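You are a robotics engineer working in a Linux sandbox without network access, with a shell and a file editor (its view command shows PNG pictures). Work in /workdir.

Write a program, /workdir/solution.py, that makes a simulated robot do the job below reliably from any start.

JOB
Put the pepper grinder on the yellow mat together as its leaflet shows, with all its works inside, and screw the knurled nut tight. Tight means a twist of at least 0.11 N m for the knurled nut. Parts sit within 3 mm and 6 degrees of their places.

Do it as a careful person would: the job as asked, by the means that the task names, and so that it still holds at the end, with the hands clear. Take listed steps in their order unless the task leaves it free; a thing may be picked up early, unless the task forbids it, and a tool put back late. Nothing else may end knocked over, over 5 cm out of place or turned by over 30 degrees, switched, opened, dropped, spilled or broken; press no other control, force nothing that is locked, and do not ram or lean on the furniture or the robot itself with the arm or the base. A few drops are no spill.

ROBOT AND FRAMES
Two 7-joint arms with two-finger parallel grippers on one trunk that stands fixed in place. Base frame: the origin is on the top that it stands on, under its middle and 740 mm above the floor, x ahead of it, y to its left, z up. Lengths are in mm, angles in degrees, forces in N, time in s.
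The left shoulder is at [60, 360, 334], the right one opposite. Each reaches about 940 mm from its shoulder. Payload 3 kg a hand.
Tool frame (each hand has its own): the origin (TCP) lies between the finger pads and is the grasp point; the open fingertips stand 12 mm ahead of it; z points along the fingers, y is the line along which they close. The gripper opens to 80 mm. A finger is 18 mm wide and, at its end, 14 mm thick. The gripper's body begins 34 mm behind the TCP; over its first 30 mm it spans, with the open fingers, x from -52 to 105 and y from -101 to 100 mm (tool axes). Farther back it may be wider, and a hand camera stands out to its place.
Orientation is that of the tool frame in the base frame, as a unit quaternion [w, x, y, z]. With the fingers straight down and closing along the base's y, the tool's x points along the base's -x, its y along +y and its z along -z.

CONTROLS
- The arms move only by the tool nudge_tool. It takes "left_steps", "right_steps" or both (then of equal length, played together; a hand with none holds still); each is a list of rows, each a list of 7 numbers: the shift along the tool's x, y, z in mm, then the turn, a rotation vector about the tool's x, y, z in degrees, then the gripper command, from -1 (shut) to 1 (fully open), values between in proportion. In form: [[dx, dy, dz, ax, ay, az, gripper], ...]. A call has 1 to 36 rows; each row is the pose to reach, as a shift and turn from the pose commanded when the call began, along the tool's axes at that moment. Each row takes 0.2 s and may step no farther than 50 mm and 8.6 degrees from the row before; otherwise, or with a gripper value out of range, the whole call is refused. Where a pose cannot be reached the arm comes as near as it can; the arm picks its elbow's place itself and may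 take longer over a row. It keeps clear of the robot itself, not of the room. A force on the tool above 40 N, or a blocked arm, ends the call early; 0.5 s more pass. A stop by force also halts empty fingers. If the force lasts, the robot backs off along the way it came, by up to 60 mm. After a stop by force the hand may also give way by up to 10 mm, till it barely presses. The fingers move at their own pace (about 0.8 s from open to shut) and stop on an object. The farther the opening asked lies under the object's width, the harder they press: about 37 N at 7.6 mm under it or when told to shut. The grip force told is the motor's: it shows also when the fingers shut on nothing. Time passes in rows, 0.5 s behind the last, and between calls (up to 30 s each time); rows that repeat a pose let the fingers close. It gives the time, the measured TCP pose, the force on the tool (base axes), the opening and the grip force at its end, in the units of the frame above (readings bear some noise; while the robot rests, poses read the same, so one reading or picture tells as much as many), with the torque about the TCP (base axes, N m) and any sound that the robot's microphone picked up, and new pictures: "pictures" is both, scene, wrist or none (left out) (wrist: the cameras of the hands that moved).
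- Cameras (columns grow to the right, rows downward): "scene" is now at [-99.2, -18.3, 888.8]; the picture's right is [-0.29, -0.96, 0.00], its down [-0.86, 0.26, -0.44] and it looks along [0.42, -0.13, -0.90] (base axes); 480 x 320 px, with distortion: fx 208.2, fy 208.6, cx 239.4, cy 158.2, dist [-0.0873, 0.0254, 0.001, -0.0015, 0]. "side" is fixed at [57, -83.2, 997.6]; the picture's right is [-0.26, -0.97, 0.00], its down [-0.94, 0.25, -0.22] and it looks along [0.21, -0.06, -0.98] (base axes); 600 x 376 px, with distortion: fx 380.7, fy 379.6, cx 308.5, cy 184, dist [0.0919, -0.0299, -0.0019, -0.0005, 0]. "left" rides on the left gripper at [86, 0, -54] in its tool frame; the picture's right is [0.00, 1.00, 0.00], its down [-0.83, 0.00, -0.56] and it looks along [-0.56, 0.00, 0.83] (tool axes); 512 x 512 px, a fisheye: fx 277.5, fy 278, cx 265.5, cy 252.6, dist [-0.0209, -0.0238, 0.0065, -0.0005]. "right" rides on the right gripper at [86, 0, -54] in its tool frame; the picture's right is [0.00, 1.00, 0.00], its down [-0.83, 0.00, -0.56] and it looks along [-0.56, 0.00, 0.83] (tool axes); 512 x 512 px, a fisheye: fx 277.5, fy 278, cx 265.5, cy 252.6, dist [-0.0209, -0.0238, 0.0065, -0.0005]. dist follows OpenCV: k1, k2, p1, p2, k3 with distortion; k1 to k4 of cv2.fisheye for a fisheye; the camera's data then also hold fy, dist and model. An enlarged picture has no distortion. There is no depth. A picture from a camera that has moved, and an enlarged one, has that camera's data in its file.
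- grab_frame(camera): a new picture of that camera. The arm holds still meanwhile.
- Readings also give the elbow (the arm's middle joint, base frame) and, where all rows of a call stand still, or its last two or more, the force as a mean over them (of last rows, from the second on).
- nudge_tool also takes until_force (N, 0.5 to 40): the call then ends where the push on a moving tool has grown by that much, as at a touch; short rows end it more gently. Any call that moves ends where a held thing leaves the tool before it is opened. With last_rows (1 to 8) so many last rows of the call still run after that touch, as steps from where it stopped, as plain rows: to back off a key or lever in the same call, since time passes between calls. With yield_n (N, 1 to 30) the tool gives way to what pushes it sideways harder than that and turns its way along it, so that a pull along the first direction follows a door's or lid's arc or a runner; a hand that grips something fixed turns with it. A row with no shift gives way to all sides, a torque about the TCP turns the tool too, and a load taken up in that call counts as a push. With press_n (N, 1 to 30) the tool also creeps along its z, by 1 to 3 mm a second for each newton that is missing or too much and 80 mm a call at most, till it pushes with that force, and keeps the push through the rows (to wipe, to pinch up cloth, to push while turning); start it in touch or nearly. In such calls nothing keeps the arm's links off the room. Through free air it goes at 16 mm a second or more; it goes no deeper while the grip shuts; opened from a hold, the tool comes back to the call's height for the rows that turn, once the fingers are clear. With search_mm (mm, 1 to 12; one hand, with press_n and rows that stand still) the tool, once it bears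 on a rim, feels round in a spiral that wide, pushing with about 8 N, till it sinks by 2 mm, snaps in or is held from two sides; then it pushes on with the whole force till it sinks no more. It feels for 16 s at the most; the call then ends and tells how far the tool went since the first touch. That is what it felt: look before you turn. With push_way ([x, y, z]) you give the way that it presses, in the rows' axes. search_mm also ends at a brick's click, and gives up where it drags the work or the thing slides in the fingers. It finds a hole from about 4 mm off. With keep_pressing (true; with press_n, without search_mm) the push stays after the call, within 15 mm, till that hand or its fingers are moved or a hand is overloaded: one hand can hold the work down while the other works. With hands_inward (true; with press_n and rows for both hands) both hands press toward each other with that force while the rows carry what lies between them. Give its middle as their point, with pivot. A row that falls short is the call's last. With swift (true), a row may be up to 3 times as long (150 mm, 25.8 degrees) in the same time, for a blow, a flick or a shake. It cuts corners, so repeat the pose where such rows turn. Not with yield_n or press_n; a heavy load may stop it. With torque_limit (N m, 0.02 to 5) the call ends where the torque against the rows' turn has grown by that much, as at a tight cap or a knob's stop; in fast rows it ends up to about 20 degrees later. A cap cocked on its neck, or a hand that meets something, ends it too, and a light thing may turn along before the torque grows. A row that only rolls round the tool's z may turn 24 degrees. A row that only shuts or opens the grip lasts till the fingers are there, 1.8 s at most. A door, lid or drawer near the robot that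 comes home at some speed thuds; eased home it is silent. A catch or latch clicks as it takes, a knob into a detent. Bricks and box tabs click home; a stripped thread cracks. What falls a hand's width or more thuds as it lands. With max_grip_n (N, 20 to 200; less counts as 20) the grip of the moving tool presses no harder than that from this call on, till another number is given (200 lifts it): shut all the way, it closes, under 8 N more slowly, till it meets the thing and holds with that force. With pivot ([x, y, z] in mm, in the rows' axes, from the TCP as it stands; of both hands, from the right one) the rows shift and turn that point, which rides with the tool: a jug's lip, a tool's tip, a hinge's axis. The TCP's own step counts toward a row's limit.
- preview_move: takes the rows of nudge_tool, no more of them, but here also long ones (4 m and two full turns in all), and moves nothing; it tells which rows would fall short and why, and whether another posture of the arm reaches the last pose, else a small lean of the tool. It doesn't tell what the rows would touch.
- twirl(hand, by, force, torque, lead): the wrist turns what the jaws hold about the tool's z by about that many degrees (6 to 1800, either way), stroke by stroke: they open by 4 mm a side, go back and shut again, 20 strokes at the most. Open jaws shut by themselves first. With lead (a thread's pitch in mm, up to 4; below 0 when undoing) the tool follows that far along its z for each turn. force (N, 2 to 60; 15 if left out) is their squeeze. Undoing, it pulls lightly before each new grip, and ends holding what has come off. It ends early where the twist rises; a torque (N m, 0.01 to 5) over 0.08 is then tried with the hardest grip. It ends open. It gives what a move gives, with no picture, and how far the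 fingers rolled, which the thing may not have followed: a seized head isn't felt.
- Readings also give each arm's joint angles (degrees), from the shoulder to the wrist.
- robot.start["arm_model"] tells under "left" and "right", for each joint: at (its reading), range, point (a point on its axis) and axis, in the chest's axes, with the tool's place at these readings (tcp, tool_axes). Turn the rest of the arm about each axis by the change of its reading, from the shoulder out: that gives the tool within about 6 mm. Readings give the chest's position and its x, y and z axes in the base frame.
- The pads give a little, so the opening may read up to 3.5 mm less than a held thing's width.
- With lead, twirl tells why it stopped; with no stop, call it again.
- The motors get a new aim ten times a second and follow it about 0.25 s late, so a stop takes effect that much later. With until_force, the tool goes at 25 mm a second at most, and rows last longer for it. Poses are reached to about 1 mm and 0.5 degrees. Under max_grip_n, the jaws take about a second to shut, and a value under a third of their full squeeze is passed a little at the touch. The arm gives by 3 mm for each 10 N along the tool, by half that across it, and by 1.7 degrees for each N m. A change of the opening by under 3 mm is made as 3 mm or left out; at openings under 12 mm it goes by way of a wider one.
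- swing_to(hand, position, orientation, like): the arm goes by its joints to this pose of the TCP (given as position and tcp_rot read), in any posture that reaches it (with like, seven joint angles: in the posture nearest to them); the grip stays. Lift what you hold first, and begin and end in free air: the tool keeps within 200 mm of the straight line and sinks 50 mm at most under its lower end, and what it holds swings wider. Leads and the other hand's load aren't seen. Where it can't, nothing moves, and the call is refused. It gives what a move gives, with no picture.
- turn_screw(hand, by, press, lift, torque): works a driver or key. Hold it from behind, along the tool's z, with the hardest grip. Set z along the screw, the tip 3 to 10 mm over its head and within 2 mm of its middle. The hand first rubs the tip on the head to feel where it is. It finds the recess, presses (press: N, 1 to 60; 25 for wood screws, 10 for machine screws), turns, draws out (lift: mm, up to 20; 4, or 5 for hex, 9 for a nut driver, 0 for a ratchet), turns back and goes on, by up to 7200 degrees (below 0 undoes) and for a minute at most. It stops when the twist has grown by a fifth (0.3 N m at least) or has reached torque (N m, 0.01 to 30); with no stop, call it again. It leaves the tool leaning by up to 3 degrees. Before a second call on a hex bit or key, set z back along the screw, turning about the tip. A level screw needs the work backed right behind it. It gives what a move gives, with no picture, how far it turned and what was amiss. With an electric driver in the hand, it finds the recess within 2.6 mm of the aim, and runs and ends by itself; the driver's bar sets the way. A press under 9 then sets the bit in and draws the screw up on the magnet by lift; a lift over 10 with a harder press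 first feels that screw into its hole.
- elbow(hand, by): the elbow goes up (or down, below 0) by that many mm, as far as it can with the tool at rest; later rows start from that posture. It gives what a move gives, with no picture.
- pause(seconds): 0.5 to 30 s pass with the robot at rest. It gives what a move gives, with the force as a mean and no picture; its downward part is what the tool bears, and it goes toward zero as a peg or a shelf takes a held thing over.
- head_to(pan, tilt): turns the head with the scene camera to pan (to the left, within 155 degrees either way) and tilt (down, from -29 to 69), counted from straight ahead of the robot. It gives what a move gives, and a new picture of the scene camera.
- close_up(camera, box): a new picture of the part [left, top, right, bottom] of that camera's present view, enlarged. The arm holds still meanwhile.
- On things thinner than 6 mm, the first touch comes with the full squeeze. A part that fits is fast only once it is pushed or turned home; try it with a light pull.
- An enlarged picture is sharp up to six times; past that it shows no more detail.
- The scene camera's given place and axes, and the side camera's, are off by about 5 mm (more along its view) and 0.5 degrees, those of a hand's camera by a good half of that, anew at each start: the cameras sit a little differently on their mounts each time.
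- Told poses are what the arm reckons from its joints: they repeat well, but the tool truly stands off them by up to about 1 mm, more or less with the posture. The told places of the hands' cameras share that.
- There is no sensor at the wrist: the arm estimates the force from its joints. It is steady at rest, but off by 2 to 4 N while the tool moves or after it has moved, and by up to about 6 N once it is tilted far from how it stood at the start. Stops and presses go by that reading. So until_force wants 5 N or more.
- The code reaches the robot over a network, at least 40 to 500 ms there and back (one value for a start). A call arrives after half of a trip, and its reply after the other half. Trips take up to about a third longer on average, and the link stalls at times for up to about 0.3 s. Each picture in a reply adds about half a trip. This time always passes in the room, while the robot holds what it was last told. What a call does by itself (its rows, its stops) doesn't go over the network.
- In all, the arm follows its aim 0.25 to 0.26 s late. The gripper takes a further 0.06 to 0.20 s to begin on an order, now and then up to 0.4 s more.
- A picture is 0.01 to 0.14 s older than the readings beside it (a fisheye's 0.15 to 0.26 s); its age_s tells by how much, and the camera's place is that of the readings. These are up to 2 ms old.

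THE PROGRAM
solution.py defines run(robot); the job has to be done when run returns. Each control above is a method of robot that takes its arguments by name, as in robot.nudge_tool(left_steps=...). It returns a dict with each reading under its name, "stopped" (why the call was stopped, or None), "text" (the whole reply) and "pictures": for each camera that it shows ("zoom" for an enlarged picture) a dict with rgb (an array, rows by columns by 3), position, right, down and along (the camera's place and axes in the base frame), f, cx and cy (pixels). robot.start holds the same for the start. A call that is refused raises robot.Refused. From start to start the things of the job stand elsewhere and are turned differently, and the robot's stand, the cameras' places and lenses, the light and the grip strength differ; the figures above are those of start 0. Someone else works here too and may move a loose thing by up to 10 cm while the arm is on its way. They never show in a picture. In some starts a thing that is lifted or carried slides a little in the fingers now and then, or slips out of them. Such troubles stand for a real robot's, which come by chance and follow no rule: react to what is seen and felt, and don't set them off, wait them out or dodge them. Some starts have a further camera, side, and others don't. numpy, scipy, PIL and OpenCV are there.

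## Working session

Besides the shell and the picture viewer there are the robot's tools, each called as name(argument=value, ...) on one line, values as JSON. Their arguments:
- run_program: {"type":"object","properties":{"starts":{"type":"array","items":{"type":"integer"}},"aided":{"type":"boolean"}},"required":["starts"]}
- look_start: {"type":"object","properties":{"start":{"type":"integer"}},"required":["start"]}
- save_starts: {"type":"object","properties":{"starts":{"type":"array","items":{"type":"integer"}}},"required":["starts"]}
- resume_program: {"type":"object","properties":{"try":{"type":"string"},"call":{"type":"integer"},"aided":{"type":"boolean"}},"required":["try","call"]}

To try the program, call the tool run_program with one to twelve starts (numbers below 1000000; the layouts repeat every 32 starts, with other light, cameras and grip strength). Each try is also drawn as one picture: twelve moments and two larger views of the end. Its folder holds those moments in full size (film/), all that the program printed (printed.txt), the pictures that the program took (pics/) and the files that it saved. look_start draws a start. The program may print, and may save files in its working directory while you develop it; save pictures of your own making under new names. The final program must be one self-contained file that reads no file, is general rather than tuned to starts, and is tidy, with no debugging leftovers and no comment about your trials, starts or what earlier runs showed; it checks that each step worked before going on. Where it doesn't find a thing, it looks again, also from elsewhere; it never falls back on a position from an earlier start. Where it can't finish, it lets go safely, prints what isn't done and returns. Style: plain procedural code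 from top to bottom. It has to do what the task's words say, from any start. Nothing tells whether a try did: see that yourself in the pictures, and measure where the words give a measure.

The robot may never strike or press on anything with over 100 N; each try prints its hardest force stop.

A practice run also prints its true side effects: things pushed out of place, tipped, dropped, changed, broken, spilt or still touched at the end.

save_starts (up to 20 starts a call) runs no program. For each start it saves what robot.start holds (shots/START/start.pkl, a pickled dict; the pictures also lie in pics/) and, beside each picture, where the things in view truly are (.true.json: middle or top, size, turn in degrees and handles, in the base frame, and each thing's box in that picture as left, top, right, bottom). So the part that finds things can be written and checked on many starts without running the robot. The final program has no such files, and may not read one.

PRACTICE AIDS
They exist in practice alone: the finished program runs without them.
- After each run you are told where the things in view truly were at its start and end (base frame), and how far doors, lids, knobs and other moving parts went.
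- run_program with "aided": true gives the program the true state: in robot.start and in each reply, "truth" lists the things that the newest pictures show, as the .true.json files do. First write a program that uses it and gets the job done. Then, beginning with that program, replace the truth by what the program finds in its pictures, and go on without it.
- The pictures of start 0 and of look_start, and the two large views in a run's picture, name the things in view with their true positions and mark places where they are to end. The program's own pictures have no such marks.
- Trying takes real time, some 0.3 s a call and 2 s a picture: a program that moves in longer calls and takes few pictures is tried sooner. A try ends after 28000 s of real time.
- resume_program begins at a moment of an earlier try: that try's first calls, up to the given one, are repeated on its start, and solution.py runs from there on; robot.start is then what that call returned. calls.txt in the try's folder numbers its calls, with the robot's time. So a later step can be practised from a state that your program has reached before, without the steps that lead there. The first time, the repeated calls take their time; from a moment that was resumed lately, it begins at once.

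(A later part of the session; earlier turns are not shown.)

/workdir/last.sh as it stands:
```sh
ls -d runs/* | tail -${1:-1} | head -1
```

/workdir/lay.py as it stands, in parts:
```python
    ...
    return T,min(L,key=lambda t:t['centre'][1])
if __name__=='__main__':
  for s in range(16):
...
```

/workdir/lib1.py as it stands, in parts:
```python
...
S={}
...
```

run_program(starts=[14], aided=true)

```text
start 14: the program ran to its end; ended at 84 s after 115 calls; force stops 0; side effects: none; picture: runs/009_start14/film.png
truly, at the start (base frame, mm): grinder spindle middle [467.0, -200.0, 67.0], turned -18.0 degrees; grinding cone middle [362.0, -141.0, 9.0], turned 144.0 degrees; grinding ring middle [279.0, -173.0, 9.0], turned 59.0 degrees; grinder spring middle [285.0, -269.0, 10.0], turned 138.0 degrees; grinder body middle [465.0, -74.0, 43.0], turned 87.0 degrees; guide bush middle [337.0, -89.0, 6.0], turned 99.0 degrees; grinder head middle [369.0, -308.0, 18.0], turned -91.0 degrees; knurled nut middle [365.0, -371.0, 9.0], turned -119.0 degrees; leaflet middle [640.0, -197.0, 133.0], turned -90.0 degrees; cheese slate middle [425.0, 95.0, 7.0], turned -90.0 degrees; goat cheese box middle [425.0, 180.0, 14.0], turned -80.0 degrees
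truly, at the end (base frame, mm): grinder spindle middle [467.0, -200.0, 67.0], turned -18.0 degrees; grinding cone middle [362.0, -141.0, 9.0], turned 144.0 degrees; grinding ring middle [279.0, -173.0, 9.0], turned 59.0 degrees; grinder spring middle [285.0, -269.0, 10.0], turned 138.0 degrees; grinder body middle [465.0, -74.0, 43.0], turned 87.0 degrees; guide bush middle [337.0, -89.0, 6.0], turned 99.0 degrees; grinder head middle [369.0, -308.0, 18.0], turned -91.0 degrees; knurled nut middle [365.0, -371.0, 9.0], turned -119.0 degrees; leaflet middle [640.0, -197.0, 133.0], turned -90.0 degrees; cheese slate middle [425.0, 95.0, 7.0], turned -90.0 degrees; cheese safe roof middle [290.0, 132.0, 16.0], turned -90.0 degrees; goat cheese box middle [425.0, 180.0, 14.0], turned -80.0 degrees; gauze panel middle [346.0, 450.0, 48.0], turned -90.0 degrees; gauze panel middle [388.0, 450.0, 48.0], turned -90.0 degrees; gauze panel middle [304.0, 450.0, 48.0], turned -90.0 degrees; cheese safe frame middle [328.0, 295.0, 57.0], turned -90.0 degrees
```

```bash
cd /workdir; ls $(./last.sh); cp $(./last.sh)/geo.pkl geo14.pkl; python3 -c "
import pickle,collections,numpy as np
from PIL import Image
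D=pickle.load(open('geo14.pkl','rb')); print(collections.Counter(d['part'] for d in D))
ims=[d['pic']['rgb'] for d in D[-12:]]
Image.fromarray(np.vstack([np.hstack(ims[i::3]) for i in range(3)])).resize((1600,1200)).save('m.png')"
```

```text
calls.txt
film
film.png
geo.pkl
pics
printed.txt
solution.py
Counter({'spindle': 25, 'cone': 7, 'head': 7, 'ring': 6, 'spring': 6, 'bush': 5, 'body': 4, 'nut': 4})
```

View /workdir/m.png

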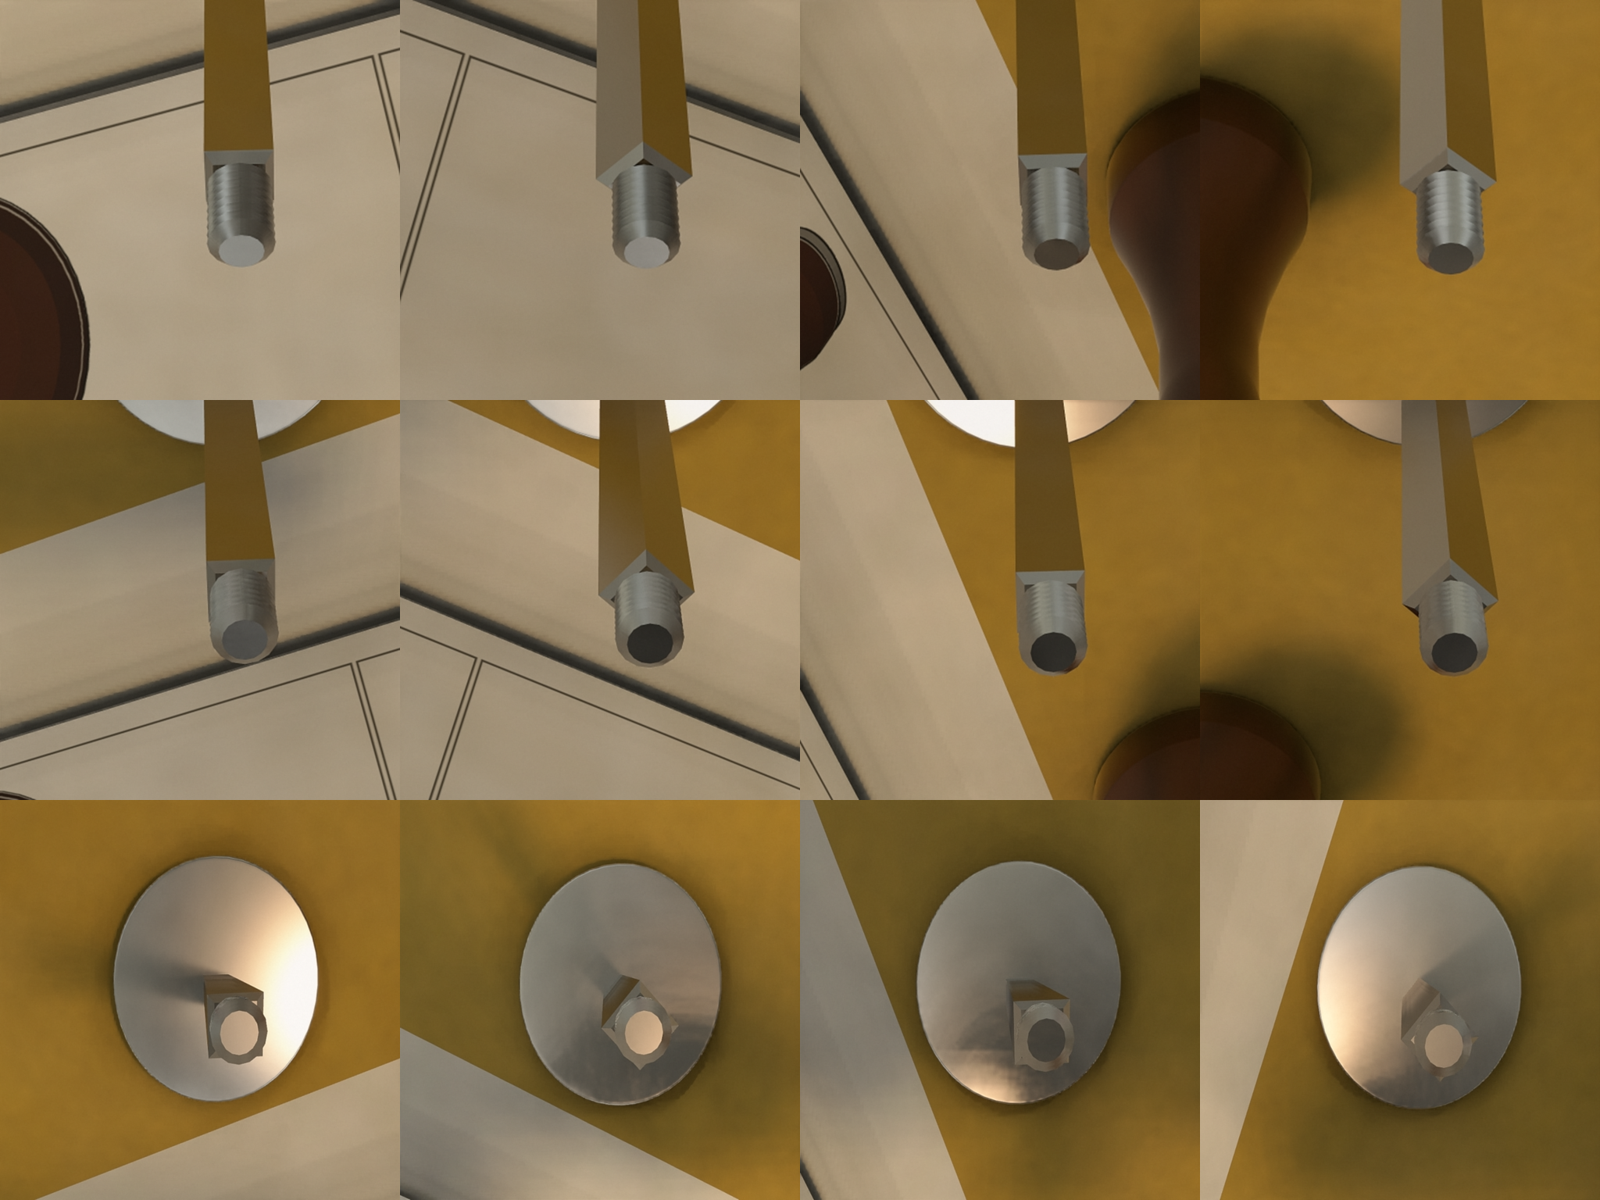

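```bash
cd /workdir; cat > prof.py <<'E'
import json,cv2,numpy as np
from PIL import Image
out=[]
for n,zc,half in (('024',398,50),('046',432,30),('091',426,18),('112',426,22),('133',428,15)):
    c=json.load(open(f'runs/005_start9/pics/{n}_zoom.json')); im=cv2.imread(f'runs/005_start9/pics/{n}_zoom.png')
    A=np.array([c['right'],c['down'],c['along']]); s=np.linspace(-half,half,600)
    X,Z=np.meshgrid(400+s,zc-s); P=np.stack([X,0*X-80,Z],-1)-c['position']; v=P@A.T
    w=cv2.remap(im,(v[...,0]/v[...,2]*c['f']+c['cx']).astype('f4'),(v[...,1]/v[...,2]*c['f']+c['cy']).astype('f4'),cv2.INTER_CUBIC)
    w=(255*(w/255.)**0.7).astype('u1')
    st=10 if half>25 else 5
    for t in range(-50,51,st):
        k=int(round((t+half)/2/half*599))
        if 0<=k<600:
            w[k,::4]=(0,255,0); w[::4,k]=(0,255,0); cv2.putText(w,str(-t),(0,k),0,0.4,(255,0,255)); cv2.putText(w,str(t),(k,10),0,0.4,(255,0,255))
    out.append(w); print(c['position'])
out.append(out[0]*0)
cv2.imwrite('m.png',np.vstack([np.hstack(out[:3]),np.hstack(out[3:])]))
E
python3 prof.py
```

```text
[400.3, 226.6, 388.4]
[400.3, 226.8, 388.2]
[400.3, 226.8, 388.3]
[400.4, 226.9, 388.3]
[400.4, 227.0, 388.3]
```

View /workdir/m.png

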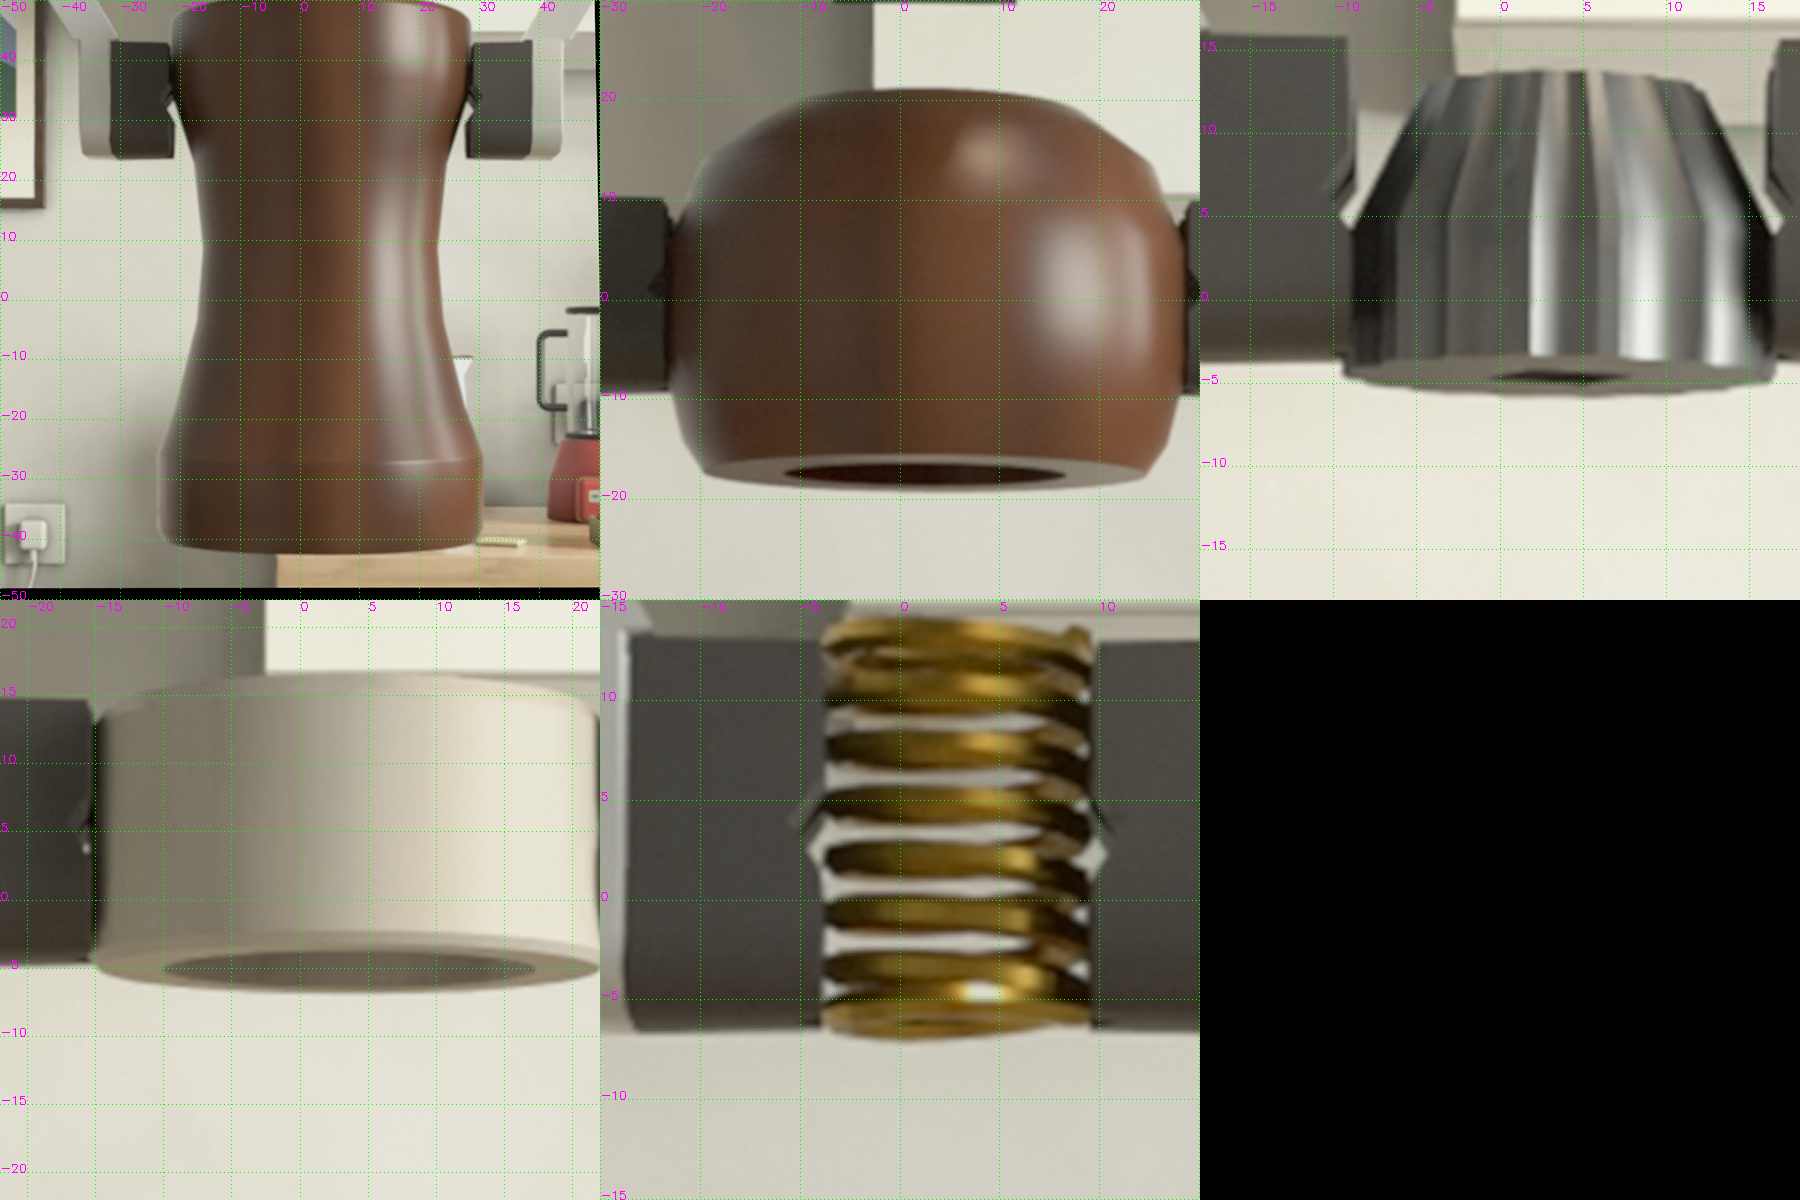

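```bash
cd /workdir; cat > vis.py <<'E'
# A part's outer profile and its rims are (radius, height) pairs; "square" is half a side and height of a square hole.
SHAPES = {
    "spindle": dict(profile=[(2.8, 125.2), (2.8, 133.3), (1.8, 134.4)], rims=[(1.8, 134.4)]),
    "cone": dict(profile=[(12.7, 0), (12.7, 8), (8.3, 17)], rims=[(8.3, 17)], square=(3.4, 17)),
    "ring": dict(profile=[(18.2, 0), (19, 1), (19, 17), (18.2, 18)], rims=[(13.5, 18)]),
    "spring": dict(profile=[(6.7, 0.5), (6.7, 19.3)], rims=[(5.2, 19.5)]),
    "body": dict(profile=[(26, 0), (27, 2), (27, 14), (25, 78), (25, 84.5), (24, 86)], rims=[(14, 86)]),
    "bush": dict(profile=[(12.8, 0), (13.5, 0.8), (13.5, 10.2), (12.8, 11)], rims=[(4.7, 11)]),
    "head": dict(profile=[(22.3, 0), (24.3, 3), (26, 12), (26, 19), (24.8, 25), (22.5, 30), (17, 34.3), (12, 36)],
                 rims=[], square=(3.5, 36)),
    "nut": dict(profile=[(10.3, 0), (10.3, 11), (8, 15), (3, 17)], rims=[]),
}
FOOT_RADIUS, FOOT_HEIGHT, SHAFT_HALF, SHOULDER = 27.0, 4.0, 3.0, 124.0
CORNERS = np.array([[1, 1], [-1, 1], [-1, -1], [1, -1]])


def turn_of(angles):
    """Rotation of a part from its two leans and its yaw, in degrees."""
    return (Rot.from_rotvec([angles[0], angles[1], 0], degrees=True) * Rot.from_euler("z", angles[2], degrees=True)).as_matrix()


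def mounted(view, mount):
    """Place and axes of a hand camera, corrected by how it sits on its mount."""
    return view.position + mount[:3] @ view.axes, Rot.from_rotvec(mount[3:], degrees=True).as_matrix() @ view.axes


def project(view, mount, points):
    position, axes = mounted(view, mount)
    seen = (points - position) @ axes.T
    return seen[..., :2] / seen[..., 2:] * view.f + view.centre


def circle(radius, height, count):
    angle = np.arange(count) * 2 * np.pi / count
    return np.column_stack([radius * np.cos(angle), radius * np.sin(angle), np.full(count, height)])


def segment(start, end, count):
    share = (np.arange(count)[:, None] + 1) / (count + 1)
    return start + share * (np.array(end) - start), np.tile(np.array(end) - start, (count, 1))


def silhouette(profile, to_pixels):
    """Points and directions along the outline of a round part, leaving out hollow flanks."""
    cloud = np.vstack([circle(radius, height, 72) for radius, height in profile])
    pixels = to_pixels(cloud)
    order = cv2.convexHull(pixels.astype(np.float32), returnPoints=False)[:, 0]
    order = np.append(order, order[0])
    length = np.append(0, np.cumsum(np.linalg.norm(np.diff(pixels[order], axis=0), axis=1)))
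    at = np.linspace(0, length[-1], 90, endpoint=False)
    k = np.searchsorted(length, at, side="right") - 1
    along = cloud[order[k + 1]] - cloud[order[k]]
    points = cloud[order[k]] + along * ((at - length[k]) / (length[k + 1] - length[k]))[:, None]
    solid = np.abs(along[:, 2]) < 25
    return points[solid], along[solid], pixels[order]


def edges(name, pose, view, mount):
    """Points (in the part's frame) on the edges that a view shows of a part, and their normals in the picture."""
    shape, rot = SHAPES[name], turn_of(pose[3:])
    to_pixels = lambda points: project(view, mount, points @ rot.T + pose[:3])
    eye = (mounted(view, mount)[0] - pose[:3]) @ rot
    points, along, hull = silhouette(shape["profile"], to_pixels)
    pieces = [(points, along)]
    for radius, height in shape["rims"]:
        rim = circle(radius, height, 40)
        pieces.append((rim, np.cross([0, 0, 1], rim)))
    if "square" in shape:
        half, height = shape["square"]
        pieces += [segment([*CORNERS[k] * half, height], [*CORNERS[k - 1] * half, height], 10) for k in range(4)]
    if name == "spindle":
        lower = [silhouette([(FOOT_RADIUS, 0.3), (FOOT_RADIUS, FOOT_HEIGHT)], to_pixels)[:2]]
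        for k in range(4):
            corner, neighbour = CORNERS[k] * SHAFT_HALF, CORNERS[k - 1] * SHAFT_HALF
            lower.append(segment([*corner, SHOULDER], [*neighbour, SHOULDER], 10))
            if (CORNERS[k] * eye[:2] > SHAFT_HALF).any():
                lower.append(segment([*corner, SHOULDER], [*corner, SHOULDER - 24], 16))
        for points, along in lower:
            free = [cv2.pointPolygonTest(hull.astype(np.float32), tuple(p), True) < -2 for p in to_pixels(points)]
            pieces.append((points[free], along[free]))
    points, along = (np.vstack(column) for column in zip(*pieces))
    pixels = to_pixels(points)
    step = to_pixels(points + along * 0.01) - pixels
    normals = step[:, ::-1] * [1, -1] / np.linalg.norm(step, axis=1, keepdims=True)
    inside = ((pixels > 6) & (pixels < np.array(view.rgb.shape[1::-1]) - 7)).all(1)
    return points[inside], normals[inside]


def make_view(picture):
    rgb = picture["rgb"].astype(np.float32)
    smooth = cv2.GaussianBlur(np.sqrt(rgb + 12), (0, 0), 1.1)
    slopes = [cv2.Sobel(smooth, cv2.CV_32F, *order, ksize=3) / 8 for order in ((1, 0), (0, 1))]
    grain = np.median(np.sqrt((slopes[0] ** 2 + slopes[1] ** 2).sum(2)))
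    return SimpleNamespace(rgb=rgb, slopes=[slope / grain for slope in slopes], f=picture["f"],
                           position=np.array(picture["position"]), centre=np.array([picture["cx"], picture["cy"]]),
                           axes=np.array([picture["right"], picture["down"], picture["along"]]))


def contrast(view, pixels, normals):
    """Slope of the colours across and along edges at these pixels, in units of the picture's grain."""
    u, v = (np.ascontiguousarray(pixels[..., k], np.float32) for k in (0, 1))
    du, dv = (cv2.remap(slope, u, v, cv2.INTER_LINEAR) for slope in view.slopes)
    nu, nv = normals[:, None, None, 0], normals[:, None, None, 1]
    return np.linalg.norm(du * nu + dv * nv, axis=2), np.linalg.norm(du * nv - dv * nu, axis=2)


def find_edges(view, pixels, normals, reach):
    """How far along each normal the clearest near edge lies, and how sure that is (0 to 1)."""
    offsets = np.arange(-reach - 1, reach + 1.01, 0.5)
    across, along = contrast(view, pixels[:, None] + offsets[:, None] * normals[:, None], normals)
    middle = across[:, 1:-1]
    sure = np.clip((middle - 1.5 * along[:, 1:-1] - 1) / 4, 0, None)
    merit = ((middle > across[:, :-2]) & (middle >= across[:, 2:])) * np.sqrt(np.minimum(sure, 4))
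    best = (merit * np.exp(-(offsets[1:-1] / reach) ** 2 * 1.5)).argmax(1)
    rows = np.arange(len(pixels))
    before, peak, after = (across[rows, best + k] for k in range(3))
    between = np.clip((after - before) / (2 * (2 * peak - before - after) + 1e-6), -1, 1)
    return offsets[best + 1] + between / 2, np.minimum(merit[rows, best], 1) ** 2


def best_shift(view, pixels, normals, reach):
    """The shift of a whole outline, in pixels, that lays it best on the picture's edges."""
    steps = np.arange(-reach, reach + 1, 2.0)
    shifts = np.stack(np.meshgrid(steps, steps), -1).reshape(-1, 2)
    across, along = contrast(view, pixels[:, None] + shifts, normals)
    score = np.clip((across - 1.5 * along - 1) / 6, 0, 1).mean(0).reshape(len(steps), -1)
    return shifts[cv2.GaussianBlur(score.astype(np.float32), (0, 0), 1.0).argmax()]


def fit(name, views, pose, doubt, mount, mount_doubt=0.0):
    """Fits a part's pose (x, y, z of its foot, two leans, yaw) to the edges in some views.

    The doubts are standard deviations of the guesses. Returns the pose, the mount, the share of the part's edges
    that was found in each view, and the pose's remaining doubt.
    """
    guess = np.concatenate([pose, mount, np.zeros(2 * len(views))])
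    scales = [view.f / ((pose[:3] + [0, 0, SHAPES[name]["profile"][-1][1]] - view.position) @ view.axes[2]) for view in views]
    spread = np.concatenate([doubt, np.ones(6) * mount_doubt, np.repeat(scales, 2) * 0.1]) + 1e-6
    state = guess.copy()

    def pixels_of(state, k, points):
        return project(views[k], state[6:12], points @ turn_of(state[3:6]).T + state[:3]) + state[12 + 2 * k:14 + 2 * k]

    for round_, reach in enumerate((10, 10, 7, 5, 4, 3, 3, 3)):
        normal_matrix, pull, found = np.diag(spread ** -2.0), (guess - state) / spread ** 2, []
        for k, view in enumerate(views):
            points, normals = edges(name, state[:6], view, state[6:12])
            if len(points) < 10:
                found.append(0.0)
                continue
            pixels = pixels_of(state, k, points)
            shift = np.zeros(2)
            if round_ == 0:
                shift = best_shift(view, pixels, normals, min(80, int(2.5 * scales[k] * np.hypot(spread[:2].max(), spread[6]))))
            miss, sure = find_edges(view, pixels + shift, normals, reach)
            weight = sure / (1 + (miss / (0.35 * reach)) ** 2) / (2.0 * (1 + reach / 3)) ** 2
            slope = np.zeros((len(points), len(state)))
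            for i in [*range(12), 12 + 2 * k, 13 + 2 * k]:
                slope[:, i] = ((pixels_of(state + 0.01 * np.eye(len(state))[i], k, points) - pixels) * normals).sum(1) / 0.01
            normal_matrix += slope.T @ (slope * weight[:, None])
            pull += slope.T @ (weight * (miss + normals @ shift))
            found.append(float(np.mean(sure * (np.abs(miss) < 2))))
        state = state + np.linalg.solve(normal_matrix, pull)
    return SimpleNamespace(pose=state[:6], mount=state[6:12], found=np.array(found), shifts=state[12:].reshape(-1, 2),
                           doubt=np.sqrt(np.diag(np.linalg.inv(normal_matrix)))[:6])
E
cat > dev.py <<'E'
import numpy as np, cv2, pickle, time
from types import SimpleNamespace
from scipy.spatial.transform import Rotation as Rot
np.set_printoptions(precision=2,suppress=True,linewidth=170)
exec(open('/workdir/vis.py').read())
def draw(name,pose,view,mount,shift=(0,0),gam=0.75,**kw):
    im=(255*(view.rgb/255)**gam).astype('u1').copy()
    pts,n=edges(name,pose,view,mount,**kw)
    if len(pts):
      px=project(view,mount,pts@turn_of(pose[3:]).T+pose[:3])+shift
      miss,sure=find_edges(view,px,n,3)
      for p,m,s in zip(px,miss,sure):
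        cv2.circle(im,(int(p[0]*16),int(p[1]*16)),20,(0,255,0) if s>0.5 and abs(m)<2 else (255,0,0),-1,cv2.LINE_AA,4)
    return im
def sheet(ims,cols,size=None,out='/workdir/m.png'):
    if size: ims=[cv2.resize(i,(size,size),interpolation=cv2.INTER_AREA) for i in ims]
    ims=list(ims)+[ims[0]*0]*(-len(ims)%cols)
    cv2.imwrite(out,np.vstack([np.hstack(ims[i:i+cols]) for i in range(0,len(ims),cols)])[...,::-1])
E
cat > t1.py <<'E'
from dev import *
D=pickle.load(open('geo14.pkl','rb'))
MD=np.array([3,3,3,.4,.4,.4])
mount=np.zeros(6); ims=[]
for name in ('spindle','ring','bush','cone','head','body','nut','spring'):
    ds=[d for d in D if d['part']==name]; V=[make_view(d['pic']) for d in ds]; t=ds[0]['true']
    pose=np.array([*t['centre'][:2],0.3,0,0,t['yaw']])
    t0=time.time()
    r=fit(name,V,pose,np.array([2,2,0.01 if name=='spindle' else 1,0.01,0.01,3]),mount,MD if name=='spindle' else 0)
    if name=='spindle':
        r=fit(name,V,r.pose,np.array([.3,.3,0.01,0.01,0.01,3]),r.mount,MD*0.3); mount=r.mount
    print(name,'%.1f'%(time.time()-t0),r.pose-pose,r.mount,r.found,r.shifts.std(0))
    for k in ((1,4,14,16,21) if name=='spindle' else (1,)): ims.append(draw(name,r.pose,V[k],mount,r.shifts[k]))
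sheet(ims,4,460)
E
python3 t1.py
```

```text
spindle 3.9 [-0.64  0.02  0.   -0.   -0.    1.16] [-3.85  0.22 -0.21  0.3  -0.05  0.08] [0.71 0.39 0.66 0.45 0.7  0.09 0.7  0.76 0.81 0.81 0.45 0.84 0.51 0.56 0.61 0.69 0.54 0.62 0.57 0.46 0.52 0.66 0.43 0.33 0.53] [0.79 0.65]
ring 0.1 [-0.31 -0.77 -0.47  0.   -0.   -0.23] [-3.85  0.22 -0.21  0.3  -0.05  0.08] [0.98 0.81 0.92 0.78 0.94 0.98] [0.18 0.35]
bush 0.1 [ 0.14 -0.08 -1.09 -0.    0.    0.02] [-3.85  0.22 -0.21  0.3  -0.05  0.08] [0.71 1.   0.82 0.85 0.96] [0.29 0.18]
cone 0.2 [-0.3  -0.52 -0.54 -0.   -0.   -0.21] [-3.85  0.22 -0.21  0.3  -0.05  0.08] [0.52 0.84 0.48 0.38 0.73 0.47 0.62] [0.16 0.05]
head 0.2 [-0.   -0.41 -0.94 -0.    0.   -0.15] [-3.85  0.22 -0.21  0.3  -0.05  0.08] [0.95 0.89 0.84 0.91 0.8  0.89 0.83] [0.2  0.19]
body 0.1 [-0.54 -0.4  -0.56 -0.    0.   -0.19] [-3.85  0.22 -0.21  0.3  -0.05  0.08] [0.91 0.86 0.85 0.88] [0.05 0.06]
nut 0.1 [-0.74 -0.78  1.07 -0.   -0.   -0.05] [-3.85  0.22 -0.21  0.3  -0.05  0.08] [0.53 0.87 0.63 0.8 ] [0.06 0.15]
spring 0.2 [ 0.09 -0.51 -1.18  0.   -0.   -0.05] [-3.85  0.22 -0.21  0.3  -0.05  0.08] [0.92 0.88 0.71 0.88 0.8  0.8 ] [0.17 0.11]
```

View /workdir/m.png

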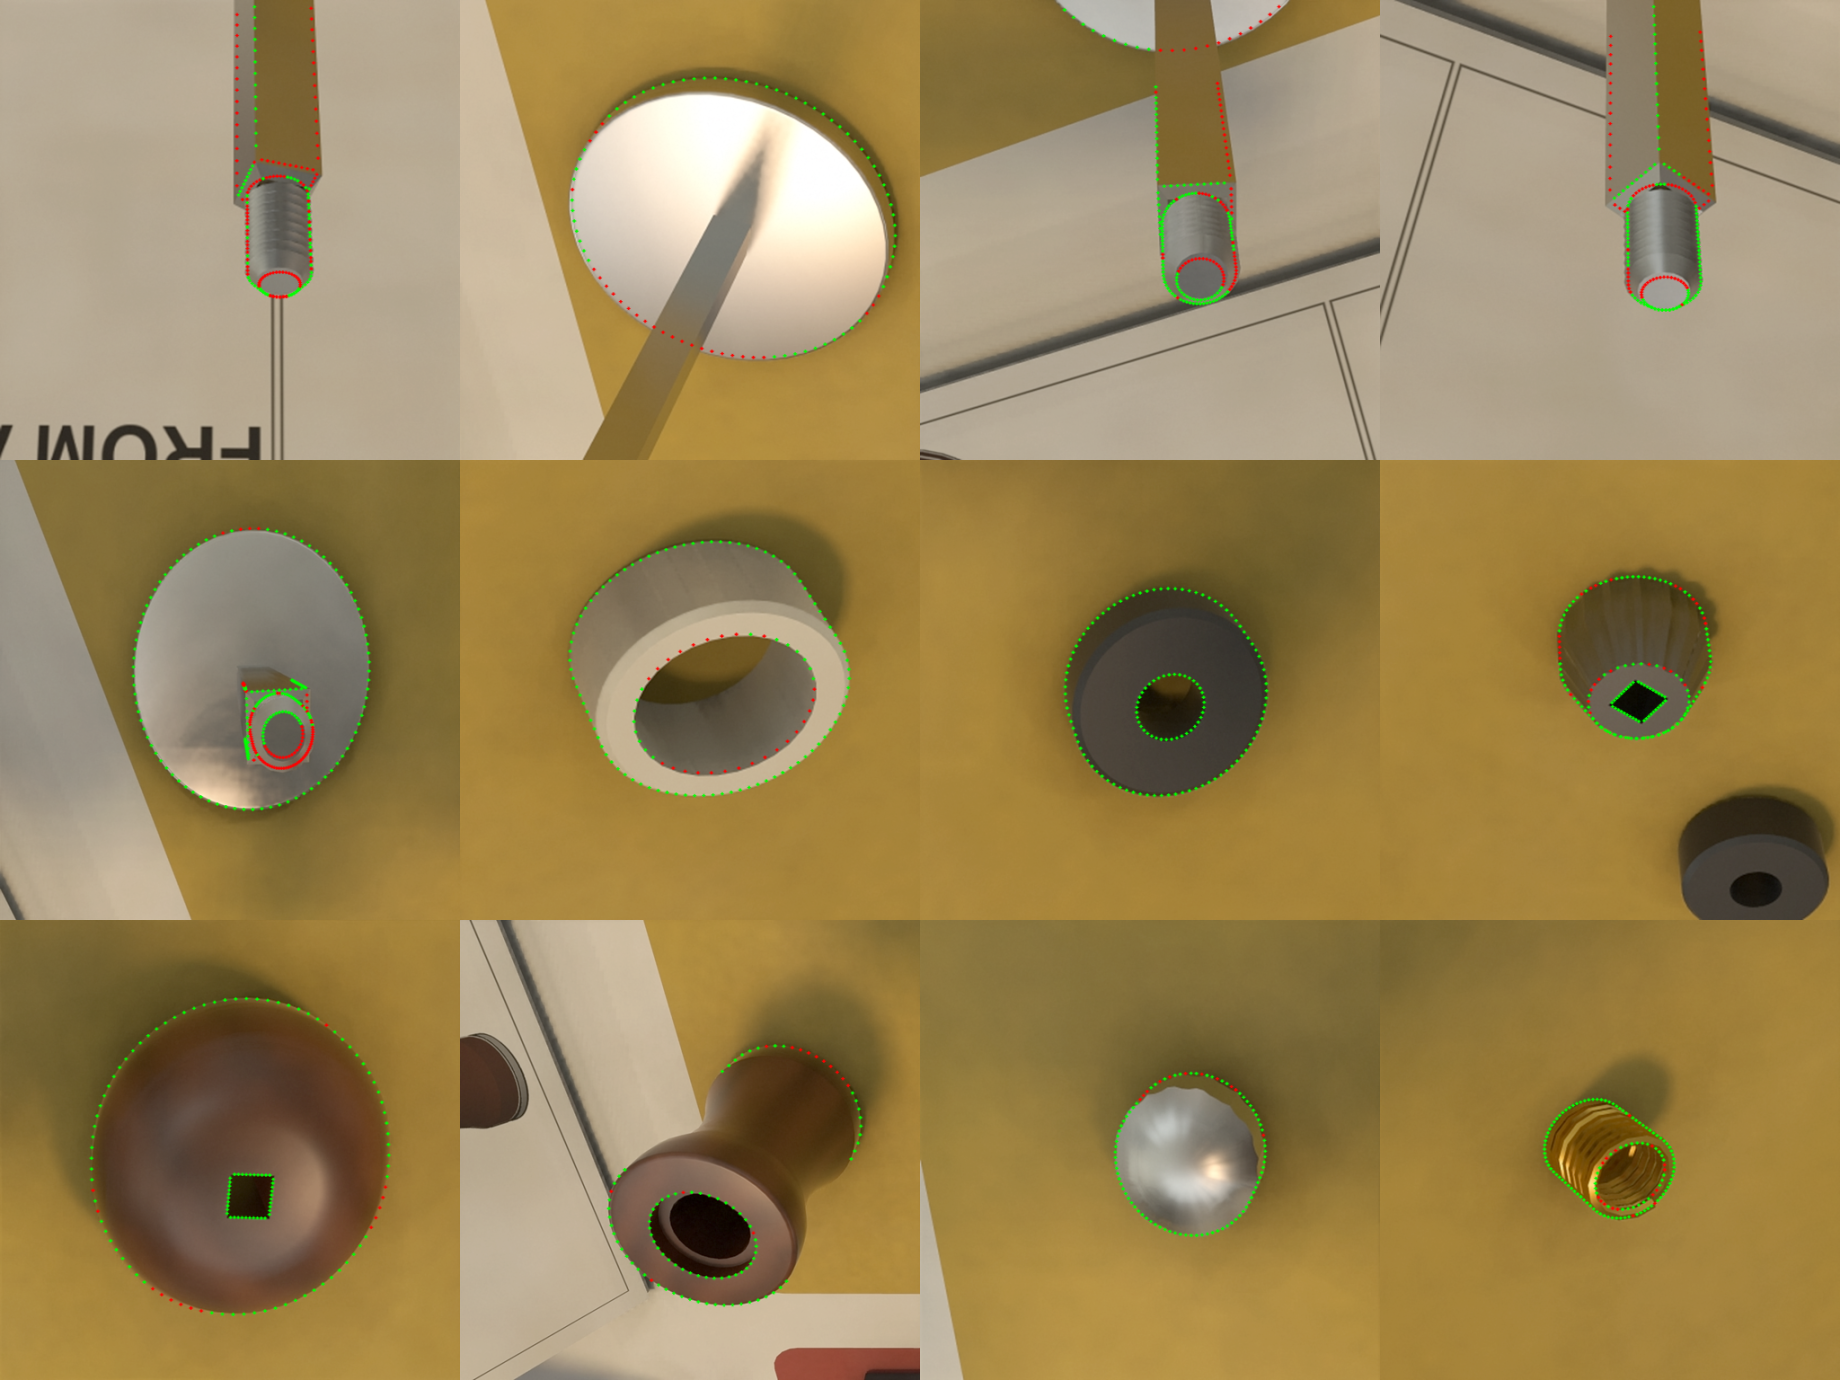

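```bash
cd /workdir; cat > dims.py <<'E'
import dev,sys
from dev import *
from scipy.optimize import least_squares
from scipy.spatial import cKDTree
DIM={
'spindle':dict(tr=2.8,tz0=125.2,tz1=133.3,top_r=1.8,top=134.4,foot=27,fh=4,half=3.2,sh=124,fc=0.5),
'cone':dict(r=12.7,z1=8,rt=8.3,h=17,half=3.4),
'ring':dict(r=19,c=0.9,h=18.2,ri=13.5),
'bush':dict(r=13.5,c=0.8,h=11,ri=4.7),
'head':dict(r0=22.3,r1=24.3,r2=26,r3=26,r4=24.8,r5=22.5,r6=17,r7=12,h=36,half=3.5),
'body':dict(r0=26,r1=27,r2=25,r3=24,h=86,ri=14),
'nut':dict(r=10.3,z1=11,r2=8,r3=3,h=17),
'spring':dict(r=6.7,h=19.3,ri=5.2,hi=19.5)}
def setdims(n,d):
    d=SimpleNamespace(**d); S=dev.SHAPES
    if n=='spindle':
        S[n]=dict(profile=[(d.tr,d.tz0),(d.tr,d.tz1),(d.top_r,d.top)],rims=[(d.top_r,d.top)]); dev.FOOT_RADIUS,dev.FOOT_HEIGHT,dev.SHAFT_HALF,dev.SHOULDER=d.foot,d.fh,d.half,d.sh
    if n=='cone': S[n]=dict(profile=[(d.r,0),(d.r,d.z1),(d.rt,d.h)],rims=[(d.rt,d.h)],square=(d.half,d.h))
    if n in('ring','bush'): S[n]=dict(profile=[(d.r-d.c,0),(d.r,d.c),(d.r,d.h-d.c),(d.r-d.c,d.h)],rims=[(d.ri,d.h)]+([(d.r-d.c,d.h)] if n=='ring' else []))
    if n=='head': S[n]=dict(profile=list(zip([d.r0,d.r1,d.r2,d.r3,d.r4,d.r5,d.r6,d.r7],[0,3,12,19,25,30,34.3,d.h])),rims=[],square=(d.half,d.h))
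    if n=='body': S[n]=dict(profile=[(d.r0,0),(d.r1,2),(d.r1,14),(d.r2,78),(d.r2,84.5),(d.r3,d.h)],rims=[(d.ri,d.h)])
    if n=='nut': S[n]=dict(profile=[(d.r,0),(d.r,d.z1),(d.r2,15),(d.r3,d.h)],rims=[])
    if n=='spring': S[n]=dict(profile=[(d.r,0.5),(d.r,d.h)],rims=[(d.ri,d.hi)])
def refine(name,V,pose,mount,free_mount,zsd=1.0,its=(6,4,3)):
    keys=list(DIM[name]); d0=np.array([DIM[name][k] for k in keys],float); nv=len(V)
    x=np.concatenate([pose[[0,1,2,5]],mount,d0,np.zeros(2*nv)]); x0=x.copy()
    sd=np.concatenate([[1,1,zsd,3],np.array([1,1,1,.2,.2,.2])*(1 if free_mount else 1e-3),np.full(len(d0),0.7),np.full(2*nv,1.0)])
    def model(x,k):
        setdims(name,dict(zip(keys,x[10:10+len(keys)]))); ps=np.array([x[0],x[1],x[2],0,0,x[3]])
        pts,n=edges(name,ps,V[k],x[4:10]); return project(V[k],x[4:10],pts@turn_of(ps[3:]).T+ps[:3])+x[10+len(keys)+2*k:][:2],n
    for reach in its:
        H=np.diag(sd**-2.); g=(x0-x)/sd**2; rr=[]
        for k in range(nv):
            px,n=model(x,k); miss,sure=find_edges(V[k],px,n,reach); J=np.zeros((len(px),len(x)))
            for i in [*range(10+len(keys)),10+len(keys)+2*k,11+len(keys)+2*k]:
                y=x.copy(); y[i]+=0.02; p2,n2=model(y,k)
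                f=lambda p,n:np.column_stack([p,8*(n[:,0]**2-n[:,1]**2),16*n[:,0]*n[:,1]])
                j=cKDTree(f(p2,n2)).query(f(px,n))[1]; nn=n2[j]*np.sign((n2[j]*n).sum(1))[:,None]+n; nn/=np.linalg.norm(nn,axis=1,keepdims=True)
                dd=((p2[j]-px)*nn).sum(1); J[:,i]=np.where(np.abs(dd)<0.5,dd,0)/0.02
            w=sure/(1+(miss/(0.35*reach))**2)/4; H+=J.T@(J*w[:,None]); g+=J.T@(w*miss); rr.append(np.mean(sure*(abs(miss)<1.5)))
        x=x+np.linalg.solve(H,g)
    e=np.sqrt(np.diag(np.linalg.inv(H)))
    DIM[name]=dict(zip(keys,x[10:10+len(keys)])); setdims(name,DIM[name])
    print(name,x[:4],x[4:10],'found %.2f'%np.mean(rr),' '.join('%s=%.2f(%.2f)'%(k,v,s) for k,v,s in zip(keys,x[10:],e[10:])))
    return np.array([x[0],x[1],x[2],0,0,x[3]]),x[4:10]
if __name__=='__main__':
    D=pickle.load(open('geo14.pkl','rb')); mount=np.array([-3.85,0.22,-0.21,0.3,-0.05,0.08]); ims=[]
    for name in DIM:
        setdims(name,DIM[name])
        ds=[d for d in D if d['part']==name]; V=[make_view(d['pic']) for d in ds]; t=ds[0]['true']
        pose=fit(name,V,np.array([*t['centre'][:2],0.3,0,0,t['yaw']]),np.array([2,2,0.01 if name=='spindle' else 1,0.01,0.01,3]),mount).pose
        if name=='spindle': pose,mount=refine(name,V,pose,mount,True,0.01,(8,6,4,3))
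        pose,mount=refine(name,V,pose,mount,name=='spindle',0.01 if name=='spindle' else 1)
        for k in ((1,4,14,16,21) if name=='spindle' else (2,)): ims.append(draw(name,pose,V[k],mount))
    sheet(ims,4,460)
E
python3 dims.py
```

```text
spindle [ 466.32 -199.94    0.3   -17.89] [-3.81  0.36 -0.55  0.3  -0.05  0.1 ] found 0.84 tr=3.00(0.01) tz0=126.25(0.10) tz1=133.29(0.09) top_r=1.98(0.01) top=134.30(0.09) foot=26.83(0.03) fh=5.22(0.12) half=3.22(0.01) sh=124.76(0.09) fc=0.50(0.70)
spindle [ 466.32 -199.94    0.3   -17.9 ] [-3.81  0.38 -0.59  0.31 -0.05  0.1 ] found 0.83 tr=3.01(0.01) tz0=126.32(0.11) tz1=133.34(0.10) top_r=1.98(0.01) top=134.37(0.10) foot=26.81(0.03) fh=5.30(0.13) half=3.22(0.01) sh=124.82(0.11) fc=0.50(0.70)
cone [ 361.64 -141.5     0.13  143.69] [-3.81  0.38 -0.59  0.31 -0.05  0.1 ] found 0.55 r=12.95(0.03) z1=7.37(0.26) rt=8.29(0.03) h=16.87(0.12) half=3.48(0.02)
ring [ 278.6  -173.82   -0.49   59.24] [-3.81  0.38 -0.59  0.31 -0.05  0.1 ] found 0.93 r=19.02(0.03) c=1.23(0.03) h=18.89(0.07) ri=13.59(0.02)
bush [337.   -88.97  -1.11  99.59] [-3.81  0.38 -0.59  0.31 -0.05  0.1 ] found 0.97 r=13.60(0.03) c=0.99(0.09) h=11.62(0.15) ri=4.82(0.02)
head [ 369.01 -308.4    -0.61  -91.1 ] [-3.81  0.38 -0.59  0.31 -0.05  0.1 ] found 0.87 r0=21.94(0.16) r1=23.99(0.08) r2=25.88(0.05) r3=26.06(0.03) r4=24.51(0.07) r5=22.66(0.10) r6=17.00(0.70) r7=12.00(0.70) h=36.46(0.16) half=3.49(0.02)
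body [464.39 -74.32   0.3   86.24] [-3.81  0.38 -0.59  0.31 -0.05  0.1 ] found 0.87 r0=26.11(0.36) r1=27.02(0.14) r2=24.96(0.13) r3=24.01(0.12) h=85.92(0.29) ri=13.80(0.06)
nut [ 364.27 -371.79    1.8  -118.73] [-3.81  0.38 -0.59  0.31 -0.05  0.1 ] found 0.59 r=10.31(0.04) z1=10.93(0.23) r2=7.72(0.15) r3=3.00(0.70) h=17.00(0.70)
spring [ 285.03 -269.6    -0.55  137.95] [-3.81  0.38 -0.59  0.31 -0.05  0.1 ] found 0.70 r=6.72(0.02) h=19.23(0.13) ri=5.19(0.03) hi=19.59(0.11)
```

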